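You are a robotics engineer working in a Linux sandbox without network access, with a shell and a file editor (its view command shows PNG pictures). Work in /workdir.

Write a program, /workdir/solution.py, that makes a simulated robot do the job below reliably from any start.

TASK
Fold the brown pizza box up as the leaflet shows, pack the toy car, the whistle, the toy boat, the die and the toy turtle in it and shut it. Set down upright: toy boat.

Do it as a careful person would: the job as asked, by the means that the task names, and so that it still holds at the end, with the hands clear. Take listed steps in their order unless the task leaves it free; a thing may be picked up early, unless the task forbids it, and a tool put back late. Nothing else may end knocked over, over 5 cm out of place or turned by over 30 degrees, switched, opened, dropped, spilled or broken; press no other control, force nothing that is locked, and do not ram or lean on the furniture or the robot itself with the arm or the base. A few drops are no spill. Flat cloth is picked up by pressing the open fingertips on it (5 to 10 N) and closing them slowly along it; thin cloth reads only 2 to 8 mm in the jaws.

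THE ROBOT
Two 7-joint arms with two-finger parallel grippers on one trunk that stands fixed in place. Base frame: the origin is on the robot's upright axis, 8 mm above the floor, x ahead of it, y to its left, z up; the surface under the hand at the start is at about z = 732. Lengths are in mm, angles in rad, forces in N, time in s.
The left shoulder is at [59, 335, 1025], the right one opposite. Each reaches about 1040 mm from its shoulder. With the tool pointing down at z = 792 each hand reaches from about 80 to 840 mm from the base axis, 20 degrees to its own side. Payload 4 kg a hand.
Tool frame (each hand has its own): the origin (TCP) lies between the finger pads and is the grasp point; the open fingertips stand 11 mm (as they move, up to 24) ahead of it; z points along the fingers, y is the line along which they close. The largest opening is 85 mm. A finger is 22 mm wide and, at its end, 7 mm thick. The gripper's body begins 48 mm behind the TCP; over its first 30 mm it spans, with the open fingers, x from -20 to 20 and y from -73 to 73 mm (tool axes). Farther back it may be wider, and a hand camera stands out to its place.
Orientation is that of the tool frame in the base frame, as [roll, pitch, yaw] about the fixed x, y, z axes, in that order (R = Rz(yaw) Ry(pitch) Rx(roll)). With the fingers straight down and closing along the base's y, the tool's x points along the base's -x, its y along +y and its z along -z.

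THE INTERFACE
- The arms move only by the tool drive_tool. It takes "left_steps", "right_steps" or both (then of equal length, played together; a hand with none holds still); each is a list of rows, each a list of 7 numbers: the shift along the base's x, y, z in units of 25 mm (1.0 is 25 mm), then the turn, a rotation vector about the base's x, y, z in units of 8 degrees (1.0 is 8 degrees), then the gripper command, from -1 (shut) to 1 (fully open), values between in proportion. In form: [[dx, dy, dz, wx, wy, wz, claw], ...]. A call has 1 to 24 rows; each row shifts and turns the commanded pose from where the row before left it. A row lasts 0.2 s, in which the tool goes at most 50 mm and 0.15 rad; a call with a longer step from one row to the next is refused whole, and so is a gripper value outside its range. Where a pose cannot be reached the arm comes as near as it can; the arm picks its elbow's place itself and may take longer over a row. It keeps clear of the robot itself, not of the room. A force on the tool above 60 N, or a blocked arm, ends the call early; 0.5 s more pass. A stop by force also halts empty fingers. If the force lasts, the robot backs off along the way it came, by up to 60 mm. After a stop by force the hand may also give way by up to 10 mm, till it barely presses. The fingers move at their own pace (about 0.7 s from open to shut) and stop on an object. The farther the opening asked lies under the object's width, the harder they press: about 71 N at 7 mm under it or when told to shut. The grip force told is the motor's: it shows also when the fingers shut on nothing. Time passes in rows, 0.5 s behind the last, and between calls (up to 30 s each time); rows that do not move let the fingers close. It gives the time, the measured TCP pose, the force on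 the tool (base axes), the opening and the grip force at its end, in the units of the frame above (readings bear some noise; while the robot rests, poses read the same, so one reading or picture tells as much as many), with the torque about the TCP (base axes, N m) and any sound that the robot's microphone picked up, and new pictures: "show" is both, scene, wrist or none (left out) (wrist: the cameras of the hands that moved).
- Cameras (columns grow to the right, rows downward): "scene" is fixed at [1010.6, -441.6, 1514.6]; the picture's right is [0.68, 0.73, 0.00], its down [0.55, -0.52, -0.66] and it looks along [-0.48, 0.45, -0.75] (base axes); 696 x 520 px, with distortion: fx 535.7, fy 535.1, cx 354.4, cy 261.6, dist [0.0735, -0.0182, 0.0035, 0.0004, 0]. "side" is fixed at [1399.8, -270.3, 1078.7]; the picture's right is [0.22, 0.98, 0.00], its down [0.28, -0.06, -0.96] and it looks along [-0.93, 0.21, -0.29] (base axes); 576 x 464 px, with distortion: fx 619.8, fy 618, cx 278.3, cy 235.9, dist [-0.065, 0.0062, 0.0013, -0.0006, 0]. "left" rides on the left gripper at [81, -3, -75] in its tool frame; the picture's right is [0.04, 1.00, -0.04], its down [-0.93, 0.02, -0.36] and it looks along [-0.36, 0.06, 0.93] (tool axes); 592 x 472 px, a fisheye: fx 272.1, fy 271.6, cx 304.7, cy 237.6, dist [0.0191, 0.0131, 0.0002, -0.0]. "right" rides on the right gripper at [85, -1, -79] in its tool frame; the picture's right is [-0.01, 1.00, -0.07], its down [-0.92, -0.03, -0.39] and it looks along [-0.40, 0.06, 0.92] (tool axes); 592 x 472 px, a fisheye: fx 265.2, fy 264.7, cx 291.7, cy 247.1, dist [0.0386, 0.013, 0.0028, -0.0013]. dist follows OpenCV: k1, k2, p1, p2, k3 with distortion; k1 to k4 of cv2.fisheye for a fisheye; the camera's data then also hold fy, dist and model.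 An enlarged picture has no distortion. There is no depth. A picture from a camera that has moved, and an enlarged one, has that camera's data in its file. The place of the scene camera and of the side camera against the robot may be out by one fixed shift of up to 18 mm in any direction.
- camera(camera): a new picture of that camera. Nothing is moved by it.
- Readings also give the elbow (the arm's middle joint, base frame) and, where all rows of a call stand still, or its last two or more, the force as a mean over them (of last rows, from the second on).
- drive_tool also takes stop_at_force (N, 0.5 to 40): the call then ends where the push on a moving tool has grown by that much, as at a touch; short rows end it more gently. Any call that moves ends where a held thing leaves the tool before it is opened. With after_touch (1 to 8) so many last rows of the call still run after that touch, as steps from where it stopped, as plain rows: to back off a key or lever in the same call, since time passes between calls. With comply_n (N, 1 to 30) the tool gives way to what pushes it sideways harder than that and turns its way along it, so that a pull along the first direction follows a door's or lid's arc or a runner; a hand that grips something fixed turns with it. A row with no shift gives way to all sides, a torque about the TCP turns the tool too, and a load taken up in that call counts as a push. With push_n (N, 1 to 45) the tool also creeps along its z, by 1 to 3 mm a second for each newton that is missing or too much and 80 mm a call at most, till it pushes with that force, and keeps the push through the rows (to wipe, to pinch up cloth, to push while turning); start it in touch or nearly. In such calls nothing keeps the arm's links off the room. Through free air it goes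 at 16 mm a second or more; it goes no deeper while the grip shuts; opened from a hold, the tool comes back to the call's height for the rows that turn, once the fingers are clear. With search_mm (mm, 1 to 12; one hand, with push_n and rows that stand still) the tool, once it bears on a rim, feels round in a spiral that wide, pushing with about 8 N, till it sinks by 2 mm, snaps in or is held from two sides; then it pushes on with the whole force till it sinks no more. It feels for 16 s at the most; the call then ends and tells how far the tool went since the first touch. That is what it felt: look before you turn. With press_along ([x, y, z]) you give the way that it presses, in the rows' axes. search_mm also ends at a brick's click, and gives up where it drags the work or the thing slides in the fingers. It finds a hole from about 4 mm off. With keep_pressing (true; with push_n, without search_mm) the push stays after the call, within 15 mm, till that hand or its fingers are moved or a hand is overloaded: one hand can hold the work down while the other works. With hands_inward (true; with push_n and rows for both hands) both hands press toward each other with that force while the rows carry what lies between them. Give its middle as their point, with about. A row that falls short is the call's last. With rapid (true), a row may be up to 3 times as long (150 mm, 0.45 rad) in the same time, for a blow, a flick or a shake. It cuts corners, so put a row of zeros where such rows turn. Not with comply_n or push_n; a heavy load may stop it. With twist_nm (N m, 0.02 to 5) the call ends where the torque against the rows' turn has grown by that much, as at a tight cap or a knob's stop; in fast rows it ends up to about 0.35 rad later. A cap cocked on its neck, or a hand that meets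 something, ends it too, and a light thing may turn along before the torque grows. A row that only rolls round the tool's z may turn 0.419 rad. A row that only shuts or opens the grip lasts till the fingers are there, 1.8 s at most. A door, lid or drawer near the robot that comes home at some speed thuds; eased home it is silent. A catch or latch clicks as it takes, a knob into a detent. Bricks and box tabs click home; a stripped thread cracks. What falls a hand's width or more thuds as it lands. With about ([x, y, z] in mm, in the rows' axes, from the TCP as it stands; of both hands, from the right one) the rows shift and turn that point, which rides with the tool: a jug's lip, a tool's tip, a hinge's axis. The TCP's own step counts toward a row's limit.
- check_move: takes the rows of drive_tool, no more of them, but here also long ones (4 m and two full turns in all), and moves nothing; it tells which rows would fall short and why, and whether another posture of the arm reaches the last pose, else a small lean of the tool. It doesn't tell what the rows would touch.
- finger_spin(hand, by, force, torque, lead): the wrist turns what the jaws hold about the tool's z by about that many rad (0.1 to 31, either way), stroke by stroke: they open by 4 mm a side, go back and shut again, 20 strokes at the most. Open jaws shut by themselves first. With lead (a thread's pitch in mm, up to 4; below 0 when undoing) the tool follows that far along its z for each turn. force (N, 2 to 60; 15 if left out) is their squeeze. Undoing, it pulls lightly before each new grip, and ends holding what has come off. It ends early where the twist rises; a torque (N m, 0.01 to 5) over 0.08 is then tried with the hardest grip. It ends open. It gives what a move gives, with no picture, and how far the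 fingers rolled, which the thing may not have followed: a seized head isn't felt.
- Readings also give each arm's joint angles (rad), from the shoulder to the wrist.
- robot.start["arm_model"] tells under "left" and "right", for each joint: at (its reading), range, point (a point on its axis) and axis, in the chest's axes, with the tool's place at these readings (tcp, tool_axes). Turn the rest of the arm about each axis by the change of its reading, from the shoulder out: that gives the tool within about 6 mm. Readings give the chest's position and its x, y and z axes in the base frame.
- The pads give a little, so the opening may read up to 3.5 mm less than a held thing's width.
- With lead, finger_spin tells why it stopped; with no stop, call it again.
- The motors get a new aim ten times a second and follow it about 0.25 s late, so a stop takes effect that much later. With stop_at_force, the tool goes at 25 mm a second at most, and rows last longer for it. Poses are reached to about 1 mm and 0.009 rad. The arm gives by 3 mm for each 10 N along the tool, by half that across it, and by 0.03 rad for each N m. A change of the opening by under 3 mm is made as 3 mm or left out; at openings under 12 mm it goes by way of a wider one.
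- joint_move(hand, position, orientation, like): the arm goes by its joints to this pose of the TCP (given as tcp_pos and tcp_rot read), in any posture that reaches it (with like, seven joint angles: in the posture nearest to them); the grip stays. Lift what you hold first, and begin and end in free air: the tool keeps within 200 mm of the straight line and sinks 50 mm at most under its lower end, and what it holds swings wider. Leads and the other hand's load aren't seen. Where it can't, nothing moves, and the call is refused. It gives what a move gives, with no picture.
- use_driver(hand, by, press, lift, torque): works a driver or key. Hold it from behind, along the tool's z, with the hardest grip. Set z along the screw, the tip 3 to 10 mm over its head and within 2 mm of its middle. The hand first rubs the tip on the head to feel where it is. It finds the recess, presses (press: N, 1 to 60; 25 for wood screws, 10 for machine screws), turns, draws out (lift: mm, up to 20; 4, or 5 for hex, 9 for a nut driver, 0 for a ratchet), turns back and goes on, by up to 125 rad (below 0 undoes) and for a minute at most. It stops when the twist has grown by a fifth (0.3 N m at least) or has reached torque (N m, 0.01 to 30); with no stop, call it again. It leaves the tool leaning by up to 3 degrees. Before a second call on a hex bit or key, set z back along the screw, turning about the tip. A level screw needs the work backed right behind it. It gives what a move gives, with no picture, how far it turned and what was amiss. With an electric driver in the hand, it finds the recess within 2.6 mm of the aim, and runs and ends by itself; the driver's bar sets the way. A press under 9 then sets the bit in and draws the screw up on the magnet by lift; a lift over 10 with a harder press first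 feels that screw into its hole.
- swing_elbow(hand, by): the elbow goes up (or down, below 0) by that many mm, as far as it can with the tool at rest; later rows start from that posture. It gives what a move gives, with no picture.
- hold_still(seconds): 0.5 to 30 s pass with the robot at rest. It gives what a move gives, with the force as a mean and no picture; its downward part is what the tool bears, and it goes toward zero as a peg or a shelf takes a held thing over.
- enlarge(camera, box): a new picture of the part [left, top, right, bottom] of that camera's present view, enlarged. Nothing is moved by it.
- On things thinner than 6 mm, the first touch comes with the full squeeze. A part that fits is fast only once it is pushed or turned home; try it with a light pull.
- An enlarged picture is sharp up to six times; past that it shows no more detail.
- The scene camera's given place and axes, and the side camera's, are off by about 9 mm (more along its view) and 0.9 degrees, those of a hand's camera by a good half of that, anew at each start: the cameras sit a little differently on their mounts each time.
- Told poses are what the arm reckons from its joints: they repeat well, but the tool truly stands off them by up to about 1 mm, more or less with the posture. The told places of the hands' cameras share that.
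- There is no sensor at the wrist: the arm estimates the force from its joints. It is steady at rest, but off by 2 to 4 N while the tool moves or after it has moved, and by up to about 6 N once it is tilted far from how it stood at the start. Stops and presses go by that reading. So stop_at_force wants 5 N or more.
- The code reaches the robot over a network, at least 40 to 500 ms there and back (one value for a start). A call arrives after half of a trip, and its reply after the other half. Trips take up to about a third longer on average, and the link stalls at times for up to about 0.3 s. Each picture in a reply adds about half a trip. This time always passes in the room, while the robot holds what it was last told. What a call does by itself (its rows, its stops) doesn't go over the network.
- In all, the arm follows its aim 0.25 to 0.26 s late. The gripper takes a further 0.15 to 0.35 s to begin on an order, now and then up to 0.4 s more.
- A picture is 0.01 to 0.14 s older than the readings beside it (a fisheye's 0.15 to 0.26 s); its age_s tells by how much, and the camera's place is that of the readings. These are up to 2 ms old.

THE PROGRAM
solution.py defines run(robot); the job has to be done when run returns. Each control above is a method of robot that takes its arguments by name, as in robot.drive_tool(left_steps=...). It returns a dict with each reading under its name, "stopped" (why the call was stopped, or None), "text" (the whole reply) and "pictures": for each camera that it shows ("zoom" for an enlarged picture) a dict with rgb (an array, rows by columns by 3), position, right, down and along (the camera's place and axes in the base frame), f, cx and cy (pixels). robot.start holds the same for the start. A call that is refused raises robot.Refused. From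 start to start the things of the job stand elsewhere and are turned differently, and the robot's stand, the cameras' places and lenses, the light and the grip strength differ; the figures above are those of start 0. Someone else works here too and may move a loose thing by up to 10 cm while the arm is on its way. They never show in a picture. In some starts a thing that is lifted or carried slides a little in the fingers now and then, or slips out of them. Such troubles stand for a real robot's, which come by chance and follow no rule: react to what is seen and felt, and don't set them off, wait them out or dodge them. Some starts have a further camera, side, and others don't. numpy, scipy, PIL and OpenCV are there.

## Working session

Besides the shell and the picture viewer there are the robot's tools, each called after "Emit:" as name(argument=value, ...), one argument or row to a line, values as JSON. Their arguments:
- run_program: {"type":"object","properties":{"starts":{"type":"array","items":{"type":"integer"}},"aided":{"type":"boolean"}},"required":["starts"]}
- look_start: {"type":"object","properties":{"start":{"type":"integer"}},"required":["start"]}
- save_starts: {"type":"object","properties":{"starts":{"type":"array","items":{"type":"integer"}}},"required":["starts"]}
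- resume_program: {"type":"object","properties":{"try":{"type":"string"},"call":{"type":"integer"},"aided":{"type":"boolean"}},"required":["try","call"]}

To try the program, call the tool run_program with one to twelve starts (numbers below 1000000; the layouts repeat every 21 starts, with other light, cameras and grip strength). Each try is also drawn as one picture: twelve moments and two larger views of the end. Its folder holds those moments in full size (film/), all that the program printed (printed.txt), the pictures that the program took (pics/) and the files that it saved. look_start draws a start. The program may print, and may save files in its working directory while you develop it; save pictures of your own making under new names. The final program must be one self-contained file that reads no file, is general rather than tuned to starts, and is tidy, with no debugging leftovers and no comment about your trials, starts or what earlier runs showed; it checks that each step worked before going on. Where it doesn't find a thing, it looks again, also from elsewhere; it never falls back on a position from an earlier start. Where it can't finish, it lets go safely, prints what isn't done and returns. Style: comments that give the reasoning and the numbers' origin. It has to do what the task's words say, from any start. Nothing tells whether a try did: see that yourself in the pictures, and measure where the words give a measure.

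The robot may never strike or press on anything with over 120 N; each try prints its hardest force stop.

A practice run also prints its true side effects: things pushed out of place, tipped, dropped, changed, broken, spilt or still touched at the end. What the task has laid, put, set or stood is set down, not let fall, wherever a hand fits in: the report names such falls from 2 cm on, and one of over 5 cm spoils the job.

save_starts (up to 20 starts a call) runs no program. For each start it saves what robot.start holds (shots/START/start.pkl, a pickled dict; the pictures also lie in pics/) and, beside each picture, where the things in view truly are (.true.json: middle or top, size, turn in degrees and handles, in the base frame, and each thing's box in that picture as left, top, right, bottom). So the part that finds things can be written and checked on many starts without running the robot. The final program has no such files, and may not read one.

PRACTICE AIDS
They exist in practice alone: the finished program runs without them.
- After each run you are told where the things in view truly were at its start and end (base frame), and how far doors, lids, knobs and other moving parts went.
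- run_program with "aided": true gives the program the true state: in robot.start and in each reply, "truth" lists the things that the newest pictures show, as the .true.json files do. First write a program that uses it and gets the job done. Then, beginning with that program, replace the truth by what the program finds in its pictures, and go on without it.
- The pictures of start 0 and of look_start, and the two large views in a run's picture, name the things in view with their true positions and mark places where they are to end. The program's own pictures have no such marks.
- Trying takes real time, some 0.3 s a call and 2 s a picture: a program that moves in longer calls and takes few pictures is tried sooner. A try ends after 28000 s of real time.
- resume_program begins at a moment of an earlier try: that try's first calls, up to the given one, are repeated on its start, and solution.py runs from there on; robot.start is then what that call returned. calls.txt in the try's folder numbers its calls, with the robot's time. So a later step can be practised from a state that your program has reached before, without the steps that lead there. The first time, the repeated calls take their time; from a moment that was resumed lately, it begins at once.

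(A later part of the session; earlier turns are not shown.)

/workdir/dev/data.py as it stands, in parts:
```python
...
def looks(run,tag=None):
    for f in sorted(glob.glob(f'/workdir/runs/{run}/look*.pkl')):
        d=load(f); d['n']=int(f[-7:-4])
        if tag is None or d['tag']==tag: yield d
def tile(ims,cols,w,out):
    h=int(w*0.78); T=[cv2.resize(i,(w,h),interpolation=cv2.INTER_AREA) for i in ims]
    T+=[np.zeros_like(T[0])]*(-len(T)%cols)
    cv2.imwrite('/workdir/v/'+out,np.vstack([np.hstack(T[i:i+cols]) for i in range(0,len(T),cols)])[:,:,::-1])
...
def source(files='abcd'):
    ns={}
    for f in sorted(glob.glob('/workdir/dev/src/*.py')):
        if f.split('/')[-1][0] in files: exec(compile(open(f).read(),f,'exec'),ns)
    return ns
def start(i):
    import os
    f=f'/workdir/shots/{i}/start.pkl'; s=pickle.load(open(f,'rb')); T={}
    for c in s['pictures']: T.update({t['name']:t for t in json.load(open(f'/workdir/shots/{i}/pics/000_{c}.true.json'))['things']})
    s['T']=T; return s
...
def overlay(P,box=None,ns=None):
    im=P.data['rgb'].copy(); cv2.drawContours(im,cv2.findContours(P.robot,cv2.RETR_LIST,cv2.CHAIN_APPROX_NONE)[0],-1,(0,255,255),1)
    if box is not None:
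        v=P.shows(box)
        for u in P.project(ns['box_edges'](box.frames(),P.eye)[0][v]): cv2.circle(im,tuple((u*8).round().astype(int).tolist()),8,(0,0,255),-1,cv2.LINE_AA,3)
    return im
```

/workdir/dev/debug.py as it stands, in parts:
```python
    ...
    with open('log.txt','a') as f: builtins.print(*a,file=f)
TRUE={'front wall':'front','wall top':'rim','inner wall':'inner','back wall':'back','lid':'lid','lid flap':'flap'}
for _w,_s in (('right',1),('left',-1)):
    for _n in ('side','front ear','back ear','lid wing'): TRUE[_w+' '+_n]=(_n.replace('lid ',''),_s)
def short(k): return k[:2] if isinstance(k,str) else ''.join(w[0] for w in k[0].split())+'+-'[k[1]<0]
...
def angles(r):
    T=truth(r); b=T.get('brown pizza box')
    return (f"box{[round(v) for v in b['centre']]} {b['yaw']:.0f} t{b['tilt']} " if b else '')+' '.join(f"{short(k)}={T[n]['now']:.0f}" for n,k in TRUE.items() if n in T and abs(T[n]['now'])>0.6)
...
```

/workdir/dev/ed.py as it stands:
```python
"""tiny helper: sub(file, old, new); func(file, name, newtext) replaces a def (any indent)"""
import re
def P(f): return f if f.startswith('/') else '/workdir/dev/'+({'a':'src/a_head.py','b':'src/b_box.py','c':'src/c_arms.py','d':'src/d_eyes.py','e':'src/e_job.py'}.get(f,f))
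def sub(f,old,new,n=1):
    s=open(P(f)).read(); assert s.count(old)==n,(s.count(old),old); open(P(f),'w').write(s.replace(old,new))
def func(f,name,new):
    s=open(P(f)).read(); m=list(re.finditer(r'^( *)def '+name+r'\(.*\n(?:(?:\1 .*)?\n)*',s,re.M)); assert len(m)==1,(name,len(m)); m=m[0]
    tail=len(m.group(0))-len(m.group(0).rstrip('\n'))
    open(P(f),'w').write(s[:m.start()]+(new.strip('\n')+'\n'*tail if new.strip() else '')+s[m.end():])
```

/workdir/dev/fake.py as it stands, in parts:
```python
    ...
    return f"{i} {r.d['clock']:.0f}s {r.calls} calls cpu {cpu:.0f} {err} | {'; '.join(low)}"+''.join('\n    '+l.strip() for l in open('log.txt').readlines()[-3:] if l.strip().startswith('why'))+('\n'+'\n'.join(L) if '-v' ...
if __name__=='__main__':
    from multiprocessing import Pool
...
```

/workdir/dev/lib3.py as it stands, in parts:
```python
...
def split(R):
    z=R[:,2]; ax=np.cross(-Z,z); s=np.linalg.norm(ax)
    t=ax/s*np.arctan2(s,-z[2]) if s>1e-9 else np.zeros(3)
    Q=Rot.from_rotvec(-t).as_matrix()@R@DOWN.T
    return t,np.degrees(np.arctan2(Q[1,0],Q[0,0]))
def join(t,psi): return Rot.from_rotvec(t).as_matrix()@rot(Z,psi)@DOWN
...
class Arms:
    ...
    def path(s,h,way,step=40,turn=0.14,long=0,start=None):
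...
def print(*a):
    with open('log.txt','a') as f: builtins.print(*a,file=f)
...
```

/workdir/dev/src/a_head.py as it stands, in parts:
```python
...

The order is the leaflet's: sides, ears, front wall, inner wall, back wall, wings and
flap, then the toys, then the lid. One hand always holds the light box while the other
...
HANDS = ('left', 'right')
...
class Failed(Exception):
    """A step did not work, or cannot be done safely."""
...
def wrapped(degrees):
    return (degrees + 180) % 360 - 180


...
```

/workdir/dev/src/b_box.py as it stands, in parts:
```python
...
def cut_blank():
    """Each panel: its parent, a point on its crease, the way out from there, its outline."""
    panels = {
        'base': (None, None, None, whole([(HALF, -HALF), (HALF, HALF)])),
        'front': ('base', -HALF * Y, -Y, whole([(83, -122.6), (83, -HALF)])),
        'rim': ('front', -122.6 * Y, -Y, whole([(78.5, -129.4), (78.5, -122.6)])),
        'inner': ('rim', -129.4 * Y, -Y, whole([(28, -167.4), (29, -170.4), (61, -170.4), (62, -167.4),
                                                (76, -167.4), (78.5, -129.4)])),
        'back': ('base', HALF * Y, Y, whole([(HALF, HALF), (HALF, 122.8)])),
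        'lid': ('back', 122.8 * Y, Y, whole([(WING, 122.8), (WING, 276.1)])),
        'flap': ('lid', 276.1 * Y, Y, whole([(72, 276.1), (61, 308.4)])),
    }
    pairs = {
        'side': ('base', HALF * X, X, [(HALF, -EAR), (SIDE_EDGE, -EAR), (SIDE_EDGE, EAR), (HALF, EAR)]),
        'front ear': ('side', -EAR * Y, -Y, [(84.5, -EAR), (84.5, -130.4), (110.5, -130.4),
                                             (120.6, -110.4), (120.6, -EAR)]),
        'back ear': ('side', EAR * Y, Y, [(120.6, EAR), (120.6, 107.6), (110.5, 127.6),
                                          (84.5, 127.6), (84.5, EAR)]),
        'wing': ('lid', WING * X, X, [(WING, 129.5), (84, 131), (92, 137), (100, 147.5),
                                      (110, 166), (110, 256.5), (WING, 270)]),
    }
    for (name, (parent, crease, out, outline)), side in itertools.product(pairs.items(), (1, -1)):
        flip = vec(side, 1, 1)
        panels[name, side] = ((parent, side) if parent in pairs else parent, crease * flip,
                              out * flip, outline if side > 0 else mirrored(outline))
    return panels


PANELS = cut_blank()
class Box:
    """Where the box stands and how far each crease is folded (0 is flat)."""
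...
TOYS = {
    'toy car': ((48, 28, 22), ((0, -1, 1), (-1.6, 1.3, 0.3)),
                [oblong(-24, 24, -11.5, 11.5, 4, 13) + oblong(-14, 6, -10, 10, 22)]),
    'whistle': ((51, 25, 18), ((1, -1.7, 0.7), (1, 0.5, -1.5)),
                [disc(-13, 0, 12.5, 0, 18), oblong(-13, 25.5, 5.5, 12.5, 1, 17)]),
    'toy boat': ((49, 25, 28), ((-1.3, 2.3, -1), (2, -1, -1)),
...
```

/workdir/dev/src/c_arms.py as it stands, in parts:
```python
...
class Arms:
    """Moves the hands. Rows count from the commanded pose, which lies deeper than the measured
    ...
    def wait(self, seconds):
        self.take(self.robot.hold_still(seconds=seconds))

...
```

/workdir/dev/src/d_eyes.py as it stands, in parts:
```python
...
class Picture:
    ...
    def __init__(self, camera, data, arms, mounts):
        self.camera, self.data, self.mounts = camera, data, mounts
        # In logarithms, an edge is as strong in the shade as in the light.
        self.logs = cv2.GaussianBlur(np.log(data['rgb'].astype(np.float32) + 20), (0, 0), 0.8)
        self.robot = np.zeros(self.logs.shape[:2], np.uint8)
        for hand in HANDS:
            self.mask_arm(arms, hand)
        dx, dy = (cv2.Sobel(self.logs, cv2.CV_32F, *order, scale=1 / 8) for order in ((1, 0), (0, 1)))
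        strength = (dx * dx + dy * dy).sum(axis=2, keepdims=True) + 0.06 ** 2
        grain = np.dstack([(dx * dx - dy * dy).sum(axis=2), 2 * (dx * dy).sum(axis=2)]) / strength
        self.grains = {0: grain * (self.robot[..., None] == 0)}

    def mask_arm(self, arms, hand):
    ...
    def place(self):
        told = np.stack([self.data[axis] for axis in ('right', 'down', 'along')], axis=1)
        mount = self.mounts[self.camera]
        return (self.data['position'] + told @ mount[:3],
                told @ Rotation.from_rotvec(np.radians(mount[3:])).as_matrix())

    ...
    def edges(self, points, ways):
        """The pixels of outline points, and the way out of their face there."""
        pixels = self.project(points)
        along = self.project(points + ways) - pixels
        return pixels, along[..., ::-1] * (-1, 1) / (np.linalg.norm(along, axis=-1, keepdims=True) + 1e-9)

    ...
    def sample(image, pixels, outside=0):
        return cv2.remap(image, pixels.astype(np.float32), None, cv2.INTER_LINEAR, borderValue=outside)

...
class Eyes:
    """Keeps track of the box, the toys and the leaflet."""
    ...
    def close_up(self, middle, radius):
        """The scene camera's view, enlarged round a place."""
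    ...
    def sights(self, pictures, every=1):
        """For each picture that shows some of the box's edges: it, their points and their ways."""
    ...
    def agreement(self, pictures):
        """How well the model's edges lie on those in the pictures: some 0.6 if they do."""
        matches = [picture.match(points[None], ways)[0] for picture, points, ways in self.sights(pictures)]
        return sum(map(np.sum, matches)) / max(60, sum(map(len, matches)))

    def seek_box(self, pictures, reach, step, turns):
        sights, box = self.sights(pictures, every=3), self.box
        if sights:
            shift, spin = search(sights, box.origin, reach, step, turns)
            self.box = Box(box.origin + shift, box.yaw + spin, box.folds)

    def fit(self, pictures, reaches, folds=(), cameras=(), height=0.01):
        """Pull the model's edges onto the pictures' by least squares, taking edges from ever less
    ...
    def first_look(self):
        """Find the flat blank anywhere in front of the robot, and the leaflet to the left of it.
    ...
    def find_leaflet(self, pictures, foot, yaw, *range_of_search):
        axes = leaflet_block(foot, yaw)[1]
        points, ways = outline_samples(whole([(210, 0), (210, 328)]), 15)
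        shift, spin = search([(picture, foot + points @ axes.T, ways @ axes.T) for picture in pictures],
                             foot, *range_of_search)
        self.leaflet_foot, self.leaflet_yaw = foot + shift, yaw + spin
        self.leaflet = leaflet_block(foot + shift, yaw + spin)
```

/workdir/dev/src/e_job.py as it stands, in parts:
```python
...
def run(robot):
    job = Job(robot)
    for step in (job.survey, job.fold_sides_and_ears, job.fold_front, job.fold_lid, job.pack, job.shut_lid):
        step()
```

View /workdir/start0/pics/000_scene.png

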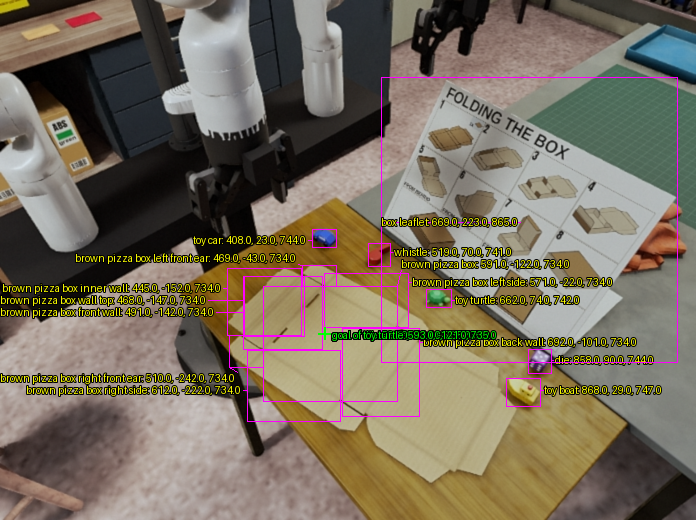

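```bash
cd /workdir && ls runs/034_start0 && grep -E "LOOK|TOYS|table" runs/034_start0/log.txt | cut -c1-250 && cat dev/t3.py dev/t2.py dev/t1.py
```

```text
calls.txt
film
film.png
log.txt
look007.pkl
look010.pkl
look017.pkl
look025.pkl
look037.pkl
look039.pkl
look049.pkl
look061.pkl
look079.pkl
look099.pkl
look109.pkl
look131.pkl
look152.pkl
look165.pkl
look175.pkl
look196.pkl
look206.pkl
look212.pkl
look217.pkl
look227.pkl
look231.pkl
look241.pkl
look245.pkl
look256.pkl
look262.pkl
look272.pkl
look278.pkl
look288.pkl
look297.pkl
look323.pkl
pics
printed.txt
solution.py
state025.pkl
state037.pkl
state039.pkl
state049.pkl
state061.pkl
state079.pkl
state099.pkl
state109.pkl
state131.pkl
state152.pkl
state165.pkl
state175.pkl
state196.pkl
state206.pkl
state212.pkl
state217.pkl
state227.pkl
state231.pkl
state241.pkl
state245.pkl
state256.pkl
state262.pkl
state272.pkl
state278.pkl
state288.pkl
state297.pkl
state323.pkl
table 732.2 true 732.0
LOOK 25 45s box[593, -123, 734] -78 t0 
LOOK 37 77s box[594, -122, 734] -79 t0 s+=86 fe+=-10 be+=-10
TOYS 39  car[-178. -155.] -171 t0 stle[-203.  -37.] 77 t0 boat[-96. 298.] -173 t0 die[-158.  300.] -82 t0 rtle[-179.  104.] 25 t0
LOOK 49 91s box[593, -121, 734] -79 t0 s+=86 fe+=-10 be+=-10
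LOOK 61 124s box[596, -125, 734] -79 t0 s+=86 fe+=-10 be+=-9 s-=83 fe-=-1 be-=-1
LOOK 79 158s box[593, -122, 734] -78 t0 s+=86 fe+=-10 be+=-9 s-=79 fe-=82
LOOK 99 200s box[594, -124, 734] -79 t0 s+=86 fe+=83 be+=90 s-=79 fe-=81 be-=88
LOOK 109 215s box[593, -125, 734] -79 t0 s+=86 fe+=83 be+=90 s-=90 fe-=81 be-=88
LOOK 131 261s box[592, -125, 734] -79 t0 fr=89 ri=83 in=96 s+=89 fe+=90 s-=90 fe-=90 be-=87
LOOK 152 327s box[580, -135, 735] 90 t1 fr=90 ri=83 in=97 fl=70 s+=89 fe+=90 w+=2 s-=90 fe-=90
LOOK 165 356s box[580, -135, 734] 90 t0 fr=90 ri=83 in=97 fl=70 s+=89 fe+=90 w+=58 s-=90 fe-=90
LOOK 175 386s box[580, -135, 735] 90 t1 fr=90 ri=83 in=97 fl=70 s+=89 fe+=90 w+=94 s-=90 fe-=90
LOOK 196 435s box[579, -134, 734] 90 t0 fr=90 ri=83 in=98 fl=70 s+=89 fe+=90 be+=90 fe-=90 w-=58
LOOK 206 465s box[579, -134, 734] 90 t0 fr=90 ri=83 in=98 fl=70 s+=89 fe+=90 be+=90 fe-=90 w-=91
LOOK 212 472s box[579, -134, 734] 90 t0 fr=89 ri=83 in=96 fl=70 s+=89 fe+=90 fe-=90 w-=91
TOYS 217  car[157. 171.] -171 t0 stle[204.  60.] 77 t0 boat[ 163. -289.] -173 t0 die[ 224. -279.] -82 t0 rtle[208. -83.] 25 t0
TOYS 227  car[ 49. -29.] 180 t0 stle[204.  60.] 77 t0 boat[ 163. -289.] -173 t0 die[ 224. -279.] -82 t0 rtle[208. -83.] 25 t0
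TOYS 231  car[ 49. -29.] 180 t0 stle[204.  60.] 77 t0 boat[ 163. -289.] -173 t0 die[ 224. -279.] -82 t0 rtle[208. -83.] 25 t0
TOYS 241  car[ 49. -29.] 180 t0 stle[41. 45.] -1 t0 boat[ 163. -289.] -173 t0 die[ 224. -279.] -82 t0 rtle[208. -83.] 25 t0
TOYS 245  car[ 49. -29.] 180 t0 stle[41. 45.] -1 t0 boat[ 163. -289.] -173 t0 die[ 224. -279.] -82 t0 rtle[208. -83.] 25 t0
TOYS 256  car[ 49. -29.] 180 t0 stle[41. 45.] -1 t0 boat[-32.  45.] 1 t0 die[ 224. -279.] -82 t0 rtle[208. -83.] 25 t0
TOYS 262  car[ 49. -29.] 180 t0 stle[41. 45.] -1 t0 boat[-32.  45.] 1 t0 die[ 224. -279.] -82 t0 rtle[208. -83.] 25 t0
TOYS 272  car[ 49. -29.] 180 t0 stle[41. 45.] -1 t0 boat[-32.  45.] 1 t0 die[-1.  6.] 178 t0 rtle[208. -83.] 25 t0
TOYS 278  car[ 49. -29.] 180 t0 stle[41. 45.] -1 t0 boat[-32.  45.] 1 t0 die[-1.  6.] 178 t0 rtle[208. -83.] 25 t0
TOYS 288  car[ 49. -29.] 180 t0 stle[41. 45.] -1 t0 boat[-32.  45.] 1 t0 die[-1.  6.] 178 t0 rtle[-39. -32.] 1 t0
LOOK 297 627s box[577, -134, 734] 90 t0 fr=90 ri=82 in=98 ba=39 s+=89 fe+=90 be+=90 s-=90 fe-=90
LOOK 323 695s box[581, -134, 734] 91 t0 ba=87 li=94 s-=90 fe-=90 be-=89 w-=91
from data import *
ns=source(); globals().update(ns)
def one(i):
    st=start(i); arms=Arms(Stub(st)); mounts={c:np.zeros(6) for c in ('left','right','scene','side')}; b=st['T']['brown pizza box']; out=[]
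    P=Picture('scene',st['pictures']['scene'],arms,mounts); flat=Box(vec(560,-80,735),0)
    pts,w=[p[free_edges(flat)][::3] for p in box_edges(flat.frames(),2000*Z)]
    steps=np.arange(-264,265,12); sh=np.array(list(itertools.product(steps,steps,[0])),float); yaws=np.arange(-180,180,3.75)
    px=[P.edges((pts-flat.origin)@turn(Z,a).T+flat.origin+sh[:,None],w@turn(Z,a).T) for a in yaws]
    good=(abs(wrapped(yaws-b['yaw']))<6)[:,None]&(np.linalg.norm((flat.origin+sh-b['centre'])[:,:2],axis=1)<50)
    k=P.data['f']/np.linalg.norm(flat.origin-P.eye); G=lambda im,s: cv2.GaussianBlur(im,(0,0),s*k); g=P.grains[0]
    def tensor(s,t):
        L=G(P.logs,s); dx,dy=(cv2.Sobel(L,cv2.CV_32F,*o,scale=1/8) for o in ((1,0),(0,1)))
        return np.dstack([(dx*dx-dy*dy).sum(2),2*(dx*dy).sum(2)])/((dx*dx+dy*dy).sum(2,keepdims=True)+t*t)*(P.robot[...,None]==0)
    for im in (G(g,6),G(g,6)-G(g,18),G(g,6)-.7*G(g,15),G(g,8)-G(g,20),G(tensor(3,.02),5)):
        S=np.array([(lambda s,n:(s[...,0]*(n[...,0]**2-n[...,1]**2)+s[...,1]*2*n[...,0]*n[...,1]).sum(1))(P.sample(im.astype(np.float32),p),n) for p,n in px]); out.append(S[good].max()/S[~good].max())
    for s,t in ((5,.01),(7,.006)):
        L=G(P.logs.mean(2),s); d=np.dstack([cv2.Sobel(L,cv2.CV_32F,*o,scale=k/8) for o in ((1,0),(0,1))]); d=d/np.sqrt((d*d).sum(2,keepdims=True)+t*t)*(P.robot[...,None]==0)
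        S=np.array([-(P.sample(d.astype(np.float32),p)*n).sum((1,2)) for p,n in px]); out.append(S[good].max()/S[~good].max())
    return out
from multiprocessing import Pool
np.set_printoptions(precision=2)
with Pool(2) as p: R=np.array(p.map(one,range(40)))
print(np.sort(R,0)[[0,1,2,4,8,20]])
from data import *
import time
globals().update(source())
def one(i):
    st=start(i); arms=Arms(Stub(st)); mounts={c:np.zeros(6) for c in ('left','right','scene','side')}; b=st['T']['brown pizza box']; out=f'{i} '
    pics={c:Picture(c,st['pictures'][c],arms,mounts) for c in ('scene','right','left','side')}
    for c,P in pics.items():
        t=time.time(); box=Box(vec(560,-80,738),0); keep=P.robot; P0=pics['scene']; k=P0.robot; P0.robot=k*0; v=P0.shows(box); P0.robot=k
        pts,w=box_edges(box.frames(),P.eye); sh,sp=search([(P,pts[v][::3],w[v][::3])],box.origin,264,12,np.arange(-180,180,4))
        out+=f"| {c[:2]} {(box.origin+sh-b['centre'])[:2].round()} {wrapped(sp-b['yaw']):.0f} "
    l=st['T'].get('box leaflet')
    foot=vec(*b['centre'][:2],738)+240*Y; mid,ax,half=leaflet_block(foot,0); pts,w=outline_samples([(210,0),(210,328),(-210,328),(-210,0)],15)
    sh,sp=search([(P,foot+pts@ax.T,w@ax.T) for P in pics.values()],foot,192,16,np.arange(-24,25,3))
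    if l: out+=f"| leaflet {(leaflet_block(foot+sh,sp)[0]-l['centre'])[:2].round()} {sp-l['yaw']:.0f}"
    return out
from multiprocessing import Pool
with Pool(2) as p:
    for t in p.imap(one,range(40)): print(t)
from data import *
globals().update(source())
out=[]
for run,i in (('033_start2',2),('034_start0',0),('034_start14',14),('034_start12',12)):
    st=start(i); arms=Arms(Stub(st)); mounts={c:np.zeros(6) for c in ('left','right','scene','side')}
    pics=[Picture(c,st['pictures'][c],arms,mounts) for c in ('scene','right','left')]
    for d in looks(run,'view'):
        arms.reading=d['reading']; (c,p),=d['pics'].items(); pics.append(Picture(c,p,arms,mounts))
    b=st['T']['brown pizza box']; p0=np.r_[b['centre'][:2],b['foot_top_z'][0],b['yaw'],np.zeros(18)]
    sig=np.r_[50,50,0.3,10,[3,3,3,.35,.35,.35]*2,[10,10,12,.6,.6,.6]]
    def setp(p):
        for k,c in enumerate(('left','right','scene')): mounts[c]=p[4+6*k:10+6*k]
        return Box(p[:3],p[3])
    p=p0.copy()
    for reach in (16,12,8,6,4,3,2,2):
        box=setp(p); M=[]
        for P in pics:
            v=P.shows(box); pts,w=box_edges(box.frames(),P.eye); px,n=P.edges(pts[v],w[v])
            if v.sum()==0: continue
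            o,s=P.nearest_edges(px,n,reach); M.append((P,v,px+n*o[:,None],n,s/(1+(2*o/reach)**2)))
        def res(p):
            F=setp(p).frames()
            return np.concatenate([((P.project(box_edges(F,P.eye)[0][v])-t)*n).sum(1)*s for P,v,t,n,s in M]+[(p-p0)/sig*reach])
        r=res(p); J=np.stack([(res(p+0.01*e)-r)/0.01 for e in np.eye(len(p))],1); p=p-np.linalg.lstsq(J,r,rcond=None)[0]
    print(run,(p-p0).round(2),r.std(),[m[1].sum() for m in M]); box=setp(p)
    P=pics[3]; g=np.stack(np.meshgrid(np.arange(-185,325,.4),np.arange(-135,135,.4)),-1)
    W=box.origin+g[...,1:]*box.x+g[...,:1]*box.y+3*Z
    out.append(cv2.remap(P.data['rgb'],P.project(W).astype(np.float32),None,cv2.INTER_CUBIC).astype(float))
    P=pics[4]; out.append(cv2.remap(P.data['rgb'],P.project(W).astype(np.float32),None,cv2.INTER_CUBIC).astype(float))
im=np.mean(out,0); im=np.clip((im+im[::-1])/2*1.2,0,255).astype(np.uint8); np.save('/tmp/ortho.npy',im)
for n,(pts,_) in SAMPLES.items():
    for q in pts: cv2.circle(im,(round((q[1]+185)/.4),round((q[0]+135)/.4)),1,(0,0,255),-1)
cv2.imwrite('../v/m1.png',im[:,:,::-1])
```

```bash
cd /workdir/dev && cat > /tmp/e1.py <<'EOF'
import sys; sys.path.insert(0,'/workdir/dev')
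from ed import *
sub('d','''        dx, dy = (cv2.Sobel(self.logs, cv2.CV_32F, *order, scale=1 / 8) for order in ((1, 0), (0, 1)))
        strength = (dx * dx + dy * dy).sum(axis=2, keepdims=True) + 0.06 ** 2
        grain = np.dstack([(dx * dx - dy * dy).sum(axis=2), 2 * (dx * dy).sum(axis=2)]) / strength
        self.grains = {0: grain * (self.robot[..., None] == 0)}
''','''        self.grains = {}
''')
func('d','match','''
    def grain(self, blur):
        """Which way the picture's edges run, as cosine and sine of twice their normal's angle, and
        blurred by so many pixels. Steps in brightness of under a tenth hardly count."""
        logs = cv2.GaussianBlur(self.logs, (0, 0), 0.1 + blur / 2)
        dx, dy = (cv2.Sobel(logs, cv2.CV_32F, *order, scale=np.hypot(0.8, blur / 2) / 8)
                  for order in ((1, 0), (0, 1)))
        strength = (dx * dx + dy * dy).sum(axis=2, keepdims=True) + 0.044 ** 2
        grain = np.dstack([(dx * dx - dy * dy).sum(axis=2), 2 * (dx * dy).sum(axis=2)]) / strength
        return cv2.GaussianBlur(grain * (self.robot[..., None] == 0), (0, 0), 0.1 + 0.8 * blur)

    def match(self, points, ways, blur=0):
        """For each outline point, how well the picture's grain runs along it: 1 on a clear edge,
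        0 on average elsewhere. A blur (mm) lets edges count that lie about so far off."""
        pixels, normals = self.edges(points, ways)
        if blur not in self.grains:
            self.grains[blur] = self.grain(blur * self.data['f'] / np.linalg.norm(points.mean(axis=(0, 1)) - self.eye))
        grain, (x, y) = self.sample(self.grains[blur], pixels), np.moveaxis(normals, -1, 0)
        return grain[..., 0] * (x * x - y * y) + grain[..., 1] * 2 * x * y
''')
EOF
python3 /tmp/e1.py; export OMP_NUM_THREADS=1; time python3 t4.py
```

```text
0 first [25. -6.  7.] ag 0.91/0.31 cal [3. 2.] | toy boat k0 e11 a5 s0.77/0.38 h[3.2, 2.7, 1.5, 1.1]
1 first [ 9. 11.  2.] ag 0.92/0.44 cal [1. 3.] | toy car k0 e1 a3 s0.92/0.67 h[3.9, 3.1]
2 first [ 1.  2. -2.] ag 0.83/0.28 cal [ 1. -2.] 
3 first [-18.  -6.   3.] ag 0.91/0.27 cal [-5.  1.] | toy boat k0 e8 a-8 s0.73/0.37 h[5.5, 2.0, 1.4, 1.2]
4 first [  2.   9. -10.] ag 0.89/0.31 cal [-4. -1.] 
5 first [-17.  -4.   1.] ag 0.87/0.31 cal [-4.  0.] 
6 first [  8.  22. -19.] ag 0.85/0.28 cal [-5. -5.] | toy boat k0 e4 a0 s0.86/0.72 h[7.6, 1.6, 1.4]
7 first [ 12.   4. -11.] ag 0.91/0.91 cal [ 2. -6.] | whistle k0 e0 a3 s0.87/0.71 h[5.1, 4.8, 0.8]
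8 first [15.  6. -6.] ag 0.89/0.31 cal [-2.  1.] | toy car k0 e4 a13 s0.83/0.65 h[4.3, 4.1]
9 first [  1.   8. -12.] ag 0.93/0.27 cal [-1. -3.] 
10 first [ 4. -1. -2.] ag 0.91/0.39 cal [1. 3.] | toy car k1 e4 a-2 s0.86/0.80 h[4.8, 4.7]
11 first [-7. 16. -6.] ag 0.93/0.44 cal [-3.  1.] 
12 first [  2.   4. -16.] ag 0.81/0.81 cal [-1.  1.] 
13 first [  6.  10. -18.] ag 0.82/0.28 cal [0. 1.] 
14 first [-4.  5. -7.] ag 0.87/0.32 cal [2. 3.] | toy car k0 e1 a-18 s0.77/0.00 h[2.9]| toy boat k0 e2 a-1 s0.89/0.81 h[5.3, 0.8, 4.5]
15 first [ -1.  -4. -15.] ag 0.82/0.42 cal [-4. -0.] | toy boat k0 e9 a1 s0.87/0.40 h[6.7, 1.6, 0.8]
16 first [ 5. 10. -8.] ag 0.89/0.43 cal [-4. -5.] | toy boat k0 e7 a-5 s0.75/0.69 h[4.4, 1.5, 1.5, 0.5]
17 first [ 13.  -6. -15.] ag 0.83/0.35 cal [-6. -5.] 
18 first [10. 12. 17.] ag 0.92/0.92 cal [-5. -2.] 
19 first [  2.   6. -13.] ag 0.85/0.30 cal [ 0. -1.] | whistle k0 e2 a4 s0.83/0.67 h[6.8, 0.5, 0.7, 1.1]
20 first [ -4.  -3. -18.] ag 0.88/0.29 cal [ 7. -1.] | toy boat k0 e2 a-3 s0.87/0.83 h[5.7, 0.5, 0.7, 0.7]
21 first [ -8. -10.   2.] ag 0.91/0.29 cal [3. 2.] 
22 first [  5. -13. -33.] ag 0.73/0.30 cal [-6.  2.] | toy boat k0 e6 a3 s0.82/0.80 h[6.3, 0.6, 0.5]
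23 first [ -5. -15. -15.] ag 0.86/0.28 cal [ 3. -1.] | whistle k0 e2 a0 s0.89/0.80 h[7.8, 6.6, 1.8]
24 first [-16. -15. -13.] ag 0.80/0.25 cal [-7.  1.] | whistle k0 e0 a3 s0.85/0.73 h[6.9, 6.5]| toy boat k0 e7 a-8 s0.72/0.71 h[4.2, 1.3, 1.0]
25 first [ 30.   8. -10.] ag 0.88/0.30 cal [-4. -1.] | whistle k0 e2 a1 s0.85/0.78 h[5.9, 5.5, 0.8, 0.6]
26 first [  2. -11. -12.] ag 0.83/0.31 cal [-4.  2.] | whistle k0 e0 a-2 s0.64/0.43 h[5.5, 3.0, 2.9, 3.0]
27 first [-9.  0.  4.] ag 0.91/0.31 cal [-0.  5.] | toy car k0 e0 a19 s0.79/0.00 h[4.1]
28 first [ 0. 13.  7.] ag 0.92/0.92 cal [-0.  2.] | toy boat k0 e1 a-2 s0.89/0.75 h[6.8, 0.9, 0.8]
29 first [ 10.   3. -17.] ag 0.89/0.31 cal [3. 2.] | whistle k2 e653 a76 s0.66/0.61 h[6.2, 2.6, 2.1, 2.2]
30 first [20. -2. -8.] ag 0.94/0.27 cal [ 1. -1.] 
31 first [12. 24. -4.] ag 0.91/0.34 cal [-2. -0.] | toy car k1 e4 a4 s0.85/0.82 h[4.8, 4.4, 0.9, 0.8]
32 first [ -5. -12.  -0.] ag 0.87/0.32 cal [ 2. -1.] | toy car k0 e3 a3 s0.90/0.78 h[4.2, 3.9]
33 first [ -1. -12.  -6.] ag 0.82/0.82 cal [-4. -2.] 
34 first [ 15. -21.  -3.] ag 0.89/0.29 cal [2. 2.] 
35 first [-1.  7. -5.] ag 0.86/0.86 cal [-5. -3.] | toy boat k0 e7 a-7 s0.80/0.33 h[5.2, 3.0, 1.2, 1.9]
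36 first [-7.  4. -9.] ag 0.93/0.40 cal [-5.  2.] | whistle k0 e1 a-4 s0.81/0.73 h[4.5, 1.0, 4.4, 1.2]
37 first [13.  6. -1.] ag 0.94/0.34 cal [-4. -3.] 
38 first [11. -0.  5.] ag 0.92/0.30 cal [ 1. -0.] | whistle k0 e2 a-4 s0.80/0.68 h[5.0, 4.4]
39 first [ 7. -1.  2.] ag 0.87/0.87 cal [ 1. -1.] 
toy car [ 1.    1.41  3.21  1.9   4.   14.    0.79  0.85  0.9   0.    0.    0.66  3.28  3.93  4.72]
whistle [0.   1.41 3.16 0.9  2.   4.   0.79 0.85 0.88 0.24 0.45 0.71 4.36 6.2  7.16]
toy boat [1.   2.91 7.22 1.   4.   7.1  0.75 0.85 0.89 0.28 0.4  0.72 4.13 5.31 6.67]
die [1.   2.24 3.61 1.   3.   8.   0.76 0.89 0.91 0.   0.   0.04 2.52 3.23 3.75]
toy turtle [1.   1.41 3.02 0.   2.   3.   0.81 0.84 0.88 0.   0.   0.   3.09 3.89 4.69]
real	0m55.680s
user	1m48.590s
sys	0m1.411s
```

View /workdir/v/m1.png

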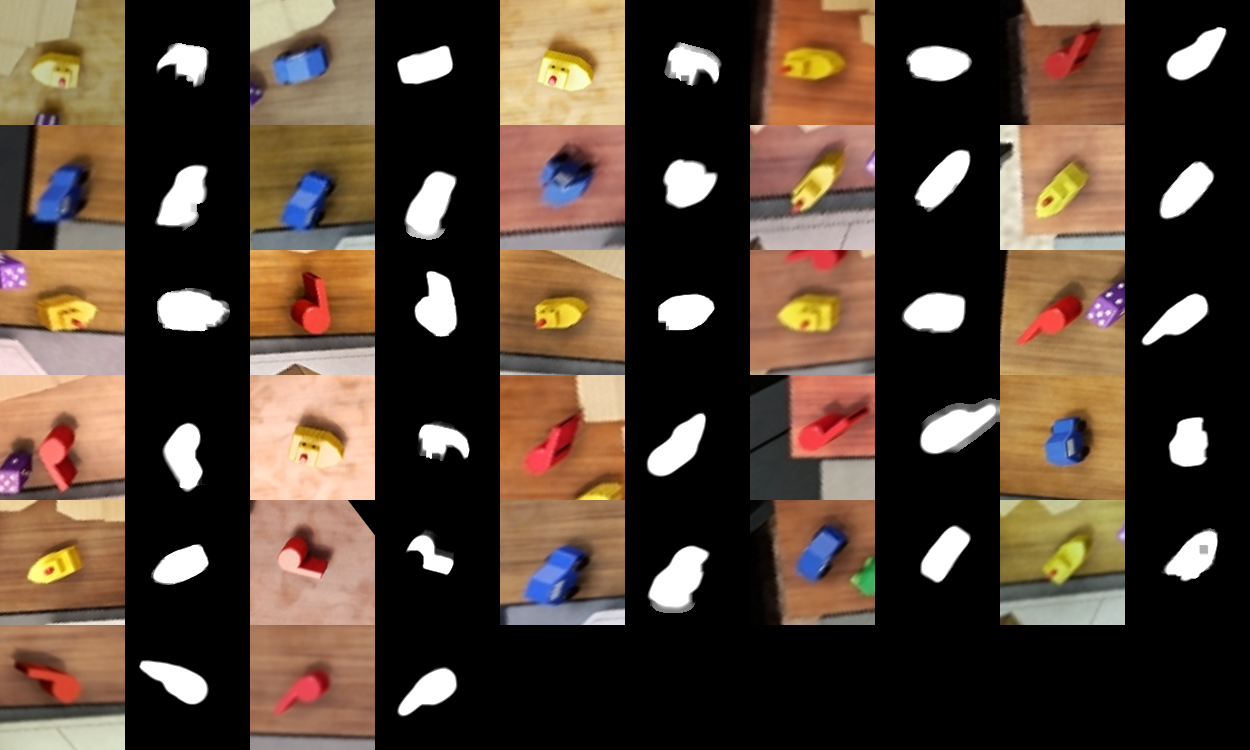

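View /workdir/shots/29/pics/000_scene.png

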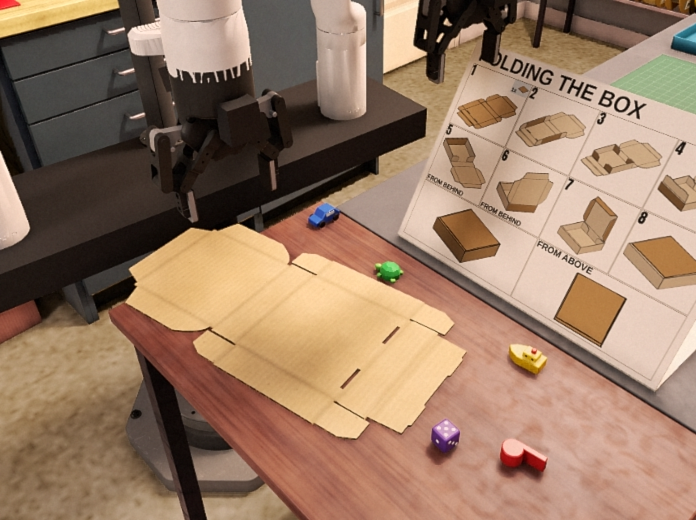

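```bash
cd /workdir/dev && cat >> src/d_eyes.py <<'EOF'

    def keep_view(self, hand):
        """Keep a hand's view of the blank. That camera is nearer than the scene's and sits truer,
        so the blank is moved to where it shows it, and the scene camera along with it."""
        self.arms.wait(0.5)
        view, was = self.picture(hand), self.box.origin
        if not self.views:
            self.seek_box([view], 48, 8, range(-4, 5, 2))
            self.fit([view], (10, 7, 5, 3), height=10)
            self.mounts['scene'][:3] += (self.box.origin - was) @ self.whole_scene.place()[1]
        self.views.append(view)

    def calibrate(self, table=None):
        """Fit blank and cameras to all kept views. The table's height is free till it has been felt."""
        if table:
            self.box.origin[2] = table
        pictures = self.views + [self.whole_scene, self.close_up(self.box(0, 60, 0), 330)]
        self.fit(pictures, (10, 7, 5, 3, 2, 2), cameras=('scene', *HANDS), height=0.01 if table else 10)
        self.scores = [self.agreement([picture]) for picture in pictures]  #DEV
        if min(self.agreement([picture]) for picture in pictures) < 0.45:
            raise Failed('the views of the flat box do not agree')
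        self.find_leaflet(pictures, self.leaflet_foot * (1, 1, 0) + self.box.origin * Z, self.leaflet_yaw,
                          42, 6, range(-4, 5))
        self.seek_toys(TOYS, pictures)

    def seek_fold(self, name, pictures):
        """Try a crease at all angles. An edge that should show and does not counts against one."""
        box, scores = self.box, {}
        expected = box.folds[name]
        for fold in np.arange(-10, 125, 1.5):
            box.folds[name] = fold
            scores[fold] = sum((picture.match(points[None], ways, 2) - 0.15).sum()
                               for picture, points, ways in self.sights(pictures)) - abs(fold - expected) / 20
        box.folds[name] = max(scores, key=scores.get)

    def look(self, expect=()):
        self.arms.wait(0.5)
        pictures = [self.close_up(self.box(0, 60, 30), 290), *map(self.picture, HANDS)]
        self.box.folds.update(expect)
        self.seek_box(pictures, 9, 3, np.arange(-3, 3.1, 1))
        for name in expect:
            self.seek_fold(name, pictures)
        self.fit(pictures, (4, 3, 2, 2), list(PANELS)[1:])
        self.scores = [self.agreement([picture]) for picture in pictures] + [self.agreement(pictures)]  #DEV
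        self.last = pictures  #DEV

    def seek_toys(self, names, pictures):
        pass
EOF
cat > t5.py <<'EOF'
from data import *
import sys,time
ns=source(); globals().update(ns)
TRUE={'front wall':'front','wall top':'rim','inner wall':'inner','back wall':'back','lid':'lid','lid flap':'flap'}
for _w,_s in (('right',1),('left',-1)):
    for _n in ('side','front ear','back ear','lid wing'): TRUE[_w+' '+_n]=(_n.replace('lid ',''),_s)
def short(k): return k[:2] if isinstance(k,str) else ''.join(w[0] for w in k[0].split())+'+-'[k[1]<0]
class R(Stub):
    def camera(s,camera): return dict(pictures={camera:s.pics[camera]})
    def enlarge(s,camera,box): return dict(pictures={'zoom':s.pics.get('scene',s.start['pictures']['scene'])})
    def hold_still(s,seconds): return s.reading
def calibrated(run):
    st=start(int(run.split('start')[1])); r=R(st); r.pics=st['pictures']; arms=Arms(r); b=st['T']['brown pizza box']; E=Eyes(r,arms); E.first_look(); out=run
    for k,d in enumerate(looks(run,'view')):
        r.pics,r.reading=d['pics'],d['reading']; E.keep_view(*d['pics'])
        if k: E.calibrate(b['foot_top_z'][0] if k==2 else None); out+=f"\n cal {E.box.origin-[*b['centre'][:2],b['foot_top_z'][0]]} {E.box.yaw-b['yaw']:.1f} {np.round(np.array(E.scores)*100)}"
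    return E,r,out
def one(run):
    E,r,out=calibrated(run); s=1 if E.box.x[1]<0 else -1; ims=[]
    X=[{},{('side',s):86},{},{('side',-s):86},{('back ear',-s):88,('front ear',-s):84},{('back ear',s):88,('front ear',s):84},{('side',-s):90},
       dict(front=90,rim=84,inner=96),dict(back=42,flap=70),{'back':48,('wing',-1):58},{'back':48,('wing',-1):88},{'back':48,('wing',1):58},{'back':48,('wing',1):88},dict(back=45),dict(back=45),dict(back=88,lid=92,flap=86)]
    L=list(looks(run,'look'))
    if 'start12' in run: X=X[:7]
    for k,(d,x) in enumerate(zip(L,X)):
        r.pics,r.reading=d['pics'],d['reading']; T=d['truth']; b=T['brown pizza box']
        if np.linalg.norm(d['origin']-E.box.origin)>8 or abs(wrapped(d['yaw']-E.box.yaw))>4: E.box=Box(d['origin'],d['yaw'],E.box.folds)
        t=time.time(); E.look(x)
        out+=f"\n {d['n']} {(E.box.origin-b['centre'])[:2]} {wrapped(E.box.yaw-b['yaw']):.1f} {np.round(np.array(E.scores)*100).astype(int)} {time.time()-t:.0f}s "+' '.join(f"{short(k)}={E.box.folds[k]:.0f}/{T[n]['now']:.0f}" if n in T else f"{short(k)}={E.box.folds[k]:.0f}" for n,k in TRUE.items() if k in x or n in T and abs(T[n]['now']-E.box.folds[k])>4)
        if run==RUNS[0]: ims.append(overlay(E.last[0],E.box,ns))
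    if ims: tile(ims[1::2],4,450,'m1.png')
    return out
RUNS=sys.argv[1:] or ['033_start2','034_start0','034_start14','034_start12']
if __name__=='__main__':
    from multiprocessing import Pool
    with Pool(2) as p:
        for t in p.imap(one,RUNS): print(t)
EOF
export OMP_NUM_THREADS=1; time python3 t5.py
```

```text
Traceback (most recent call last):
  File "/workdir/dev/t5.py", line 36, in <module>
    for t in p.imap(one,RUNS): print(t)
             ~~~~~~^^^^^^^^^^
multiprocessing.pool.MaybeEncodingError: Error sending result: '<multiprocessing.pool.ExceptionWithTraceback object at 0x7f4fd8b4b0e0>'. Reason: 'PicklingError("Can't pickle <class 'Failed'>: attribute lookup Failed on builtins failed")'

real	0m2.464s
user	0m4.553s
sys	0m0.088s
```

```bash
cd /workdir/dev && cat > /tmp/t.py <<'EOF'
import sys; sys.path.insert(0,'/workdir/dev'); sys.argv=sys.argv[:1]
from t5 import *
ims=[]
for run in RUNS:
    st=start(int(run.split('start')[1])); r=R(st); r.pics=st['pictures']; arms=Arms(r); b=st['T']['brown pizza box']; E=Eyes(r,arms); E.first_look(); tr=[*b['centre'][:2],b['foot_top_z'][0]]
    for k,d in enumerate(looks(run,'view')):
        r.pics,r.reading=d['pics'],d['reading']; E.keep_view(*d['pics']); print(run,k,E.box.origin-tr,E.agreement(E.views[-1:]))
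        try:
            if k: E.calibrate(b['foot_top_z'][0] if k==2 else None)
        except Failed as e: print(e)
        if k: print(E.box.origin-tr,E.box.yaw-b['yaw'],np.round(np.array(E.scores)*100))
    ims+=[overlay(P,E.box,ns) for P in E.views]
tile(ims[:6],3,500,'m1.png')
EOF
OMP_NUM_THREADS=1 python3 /tmp/t.py
```

```text
033_start2 0 [-2.7 -8.4 -5.3] 0.7632374472997449
033_start2 1 [-2.7 -8.4 -5.3] 0.01535957667503616
the views of the flat box do not agree
[-0.2 -7.6 -5.6] -0.04584392135086546 [77. 11. 87. 87.]
033_start2 2 [-0.2 -7.6 -5.6] 0.0154281037560068
the views of the flat box do not agree
[ 0.4 -5.2 -0. ] -0.1486471376210119 [72. 12. 13. 87. 90.]
034_start0 0 [ 4.4 -4.  -0.1] 0.8987217547158473
034_start0 1 [ 4.4 -4.  -0.1] 0.034433426714903986
[-0.5  0.6  0.3] -0.5691227759694755 [90. 89. 91. 91.]
034_start0 2 [-0.5  0.6  0.3] 0.30114100374935837
the views of the flat box do not agree
[-0.5  0.7  0. ] -0.5816578470234077 [90. 89. 43. 91. 91.]
034_start14 0 [-1.2  1.8  9.5] 0.8292446049592685
034_start14 1 [-1.2  1.8  9.5] 0.5143003176595419
[-0.2  0.2  9. ] 0.17116293773599978 [84. 77. 88. 88.]
034_start14 2 [-0.2  0.2  9. ] 0.3523988627577496
[-0.2  0.1  0. ] 0.2854847860672294 [84. 77. 85. 88. 88.]
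034_start12 0 [ 4.5  2.3 -1.4] 0.7306927057122683
034_start12 1 [ 4.5  2.3 -1.4] 0.07555117259633609
[-0.8  0.6 -1.6] 0.3502860601813609 [73. 75. 82. 82.]
034_start12 2 [-0.8  0.6 -1.6] 0.3333796900256655
[-0.8  0.5 -0. ] 0.24517208685941227 [73. 75. 77. 82. 83.]
```

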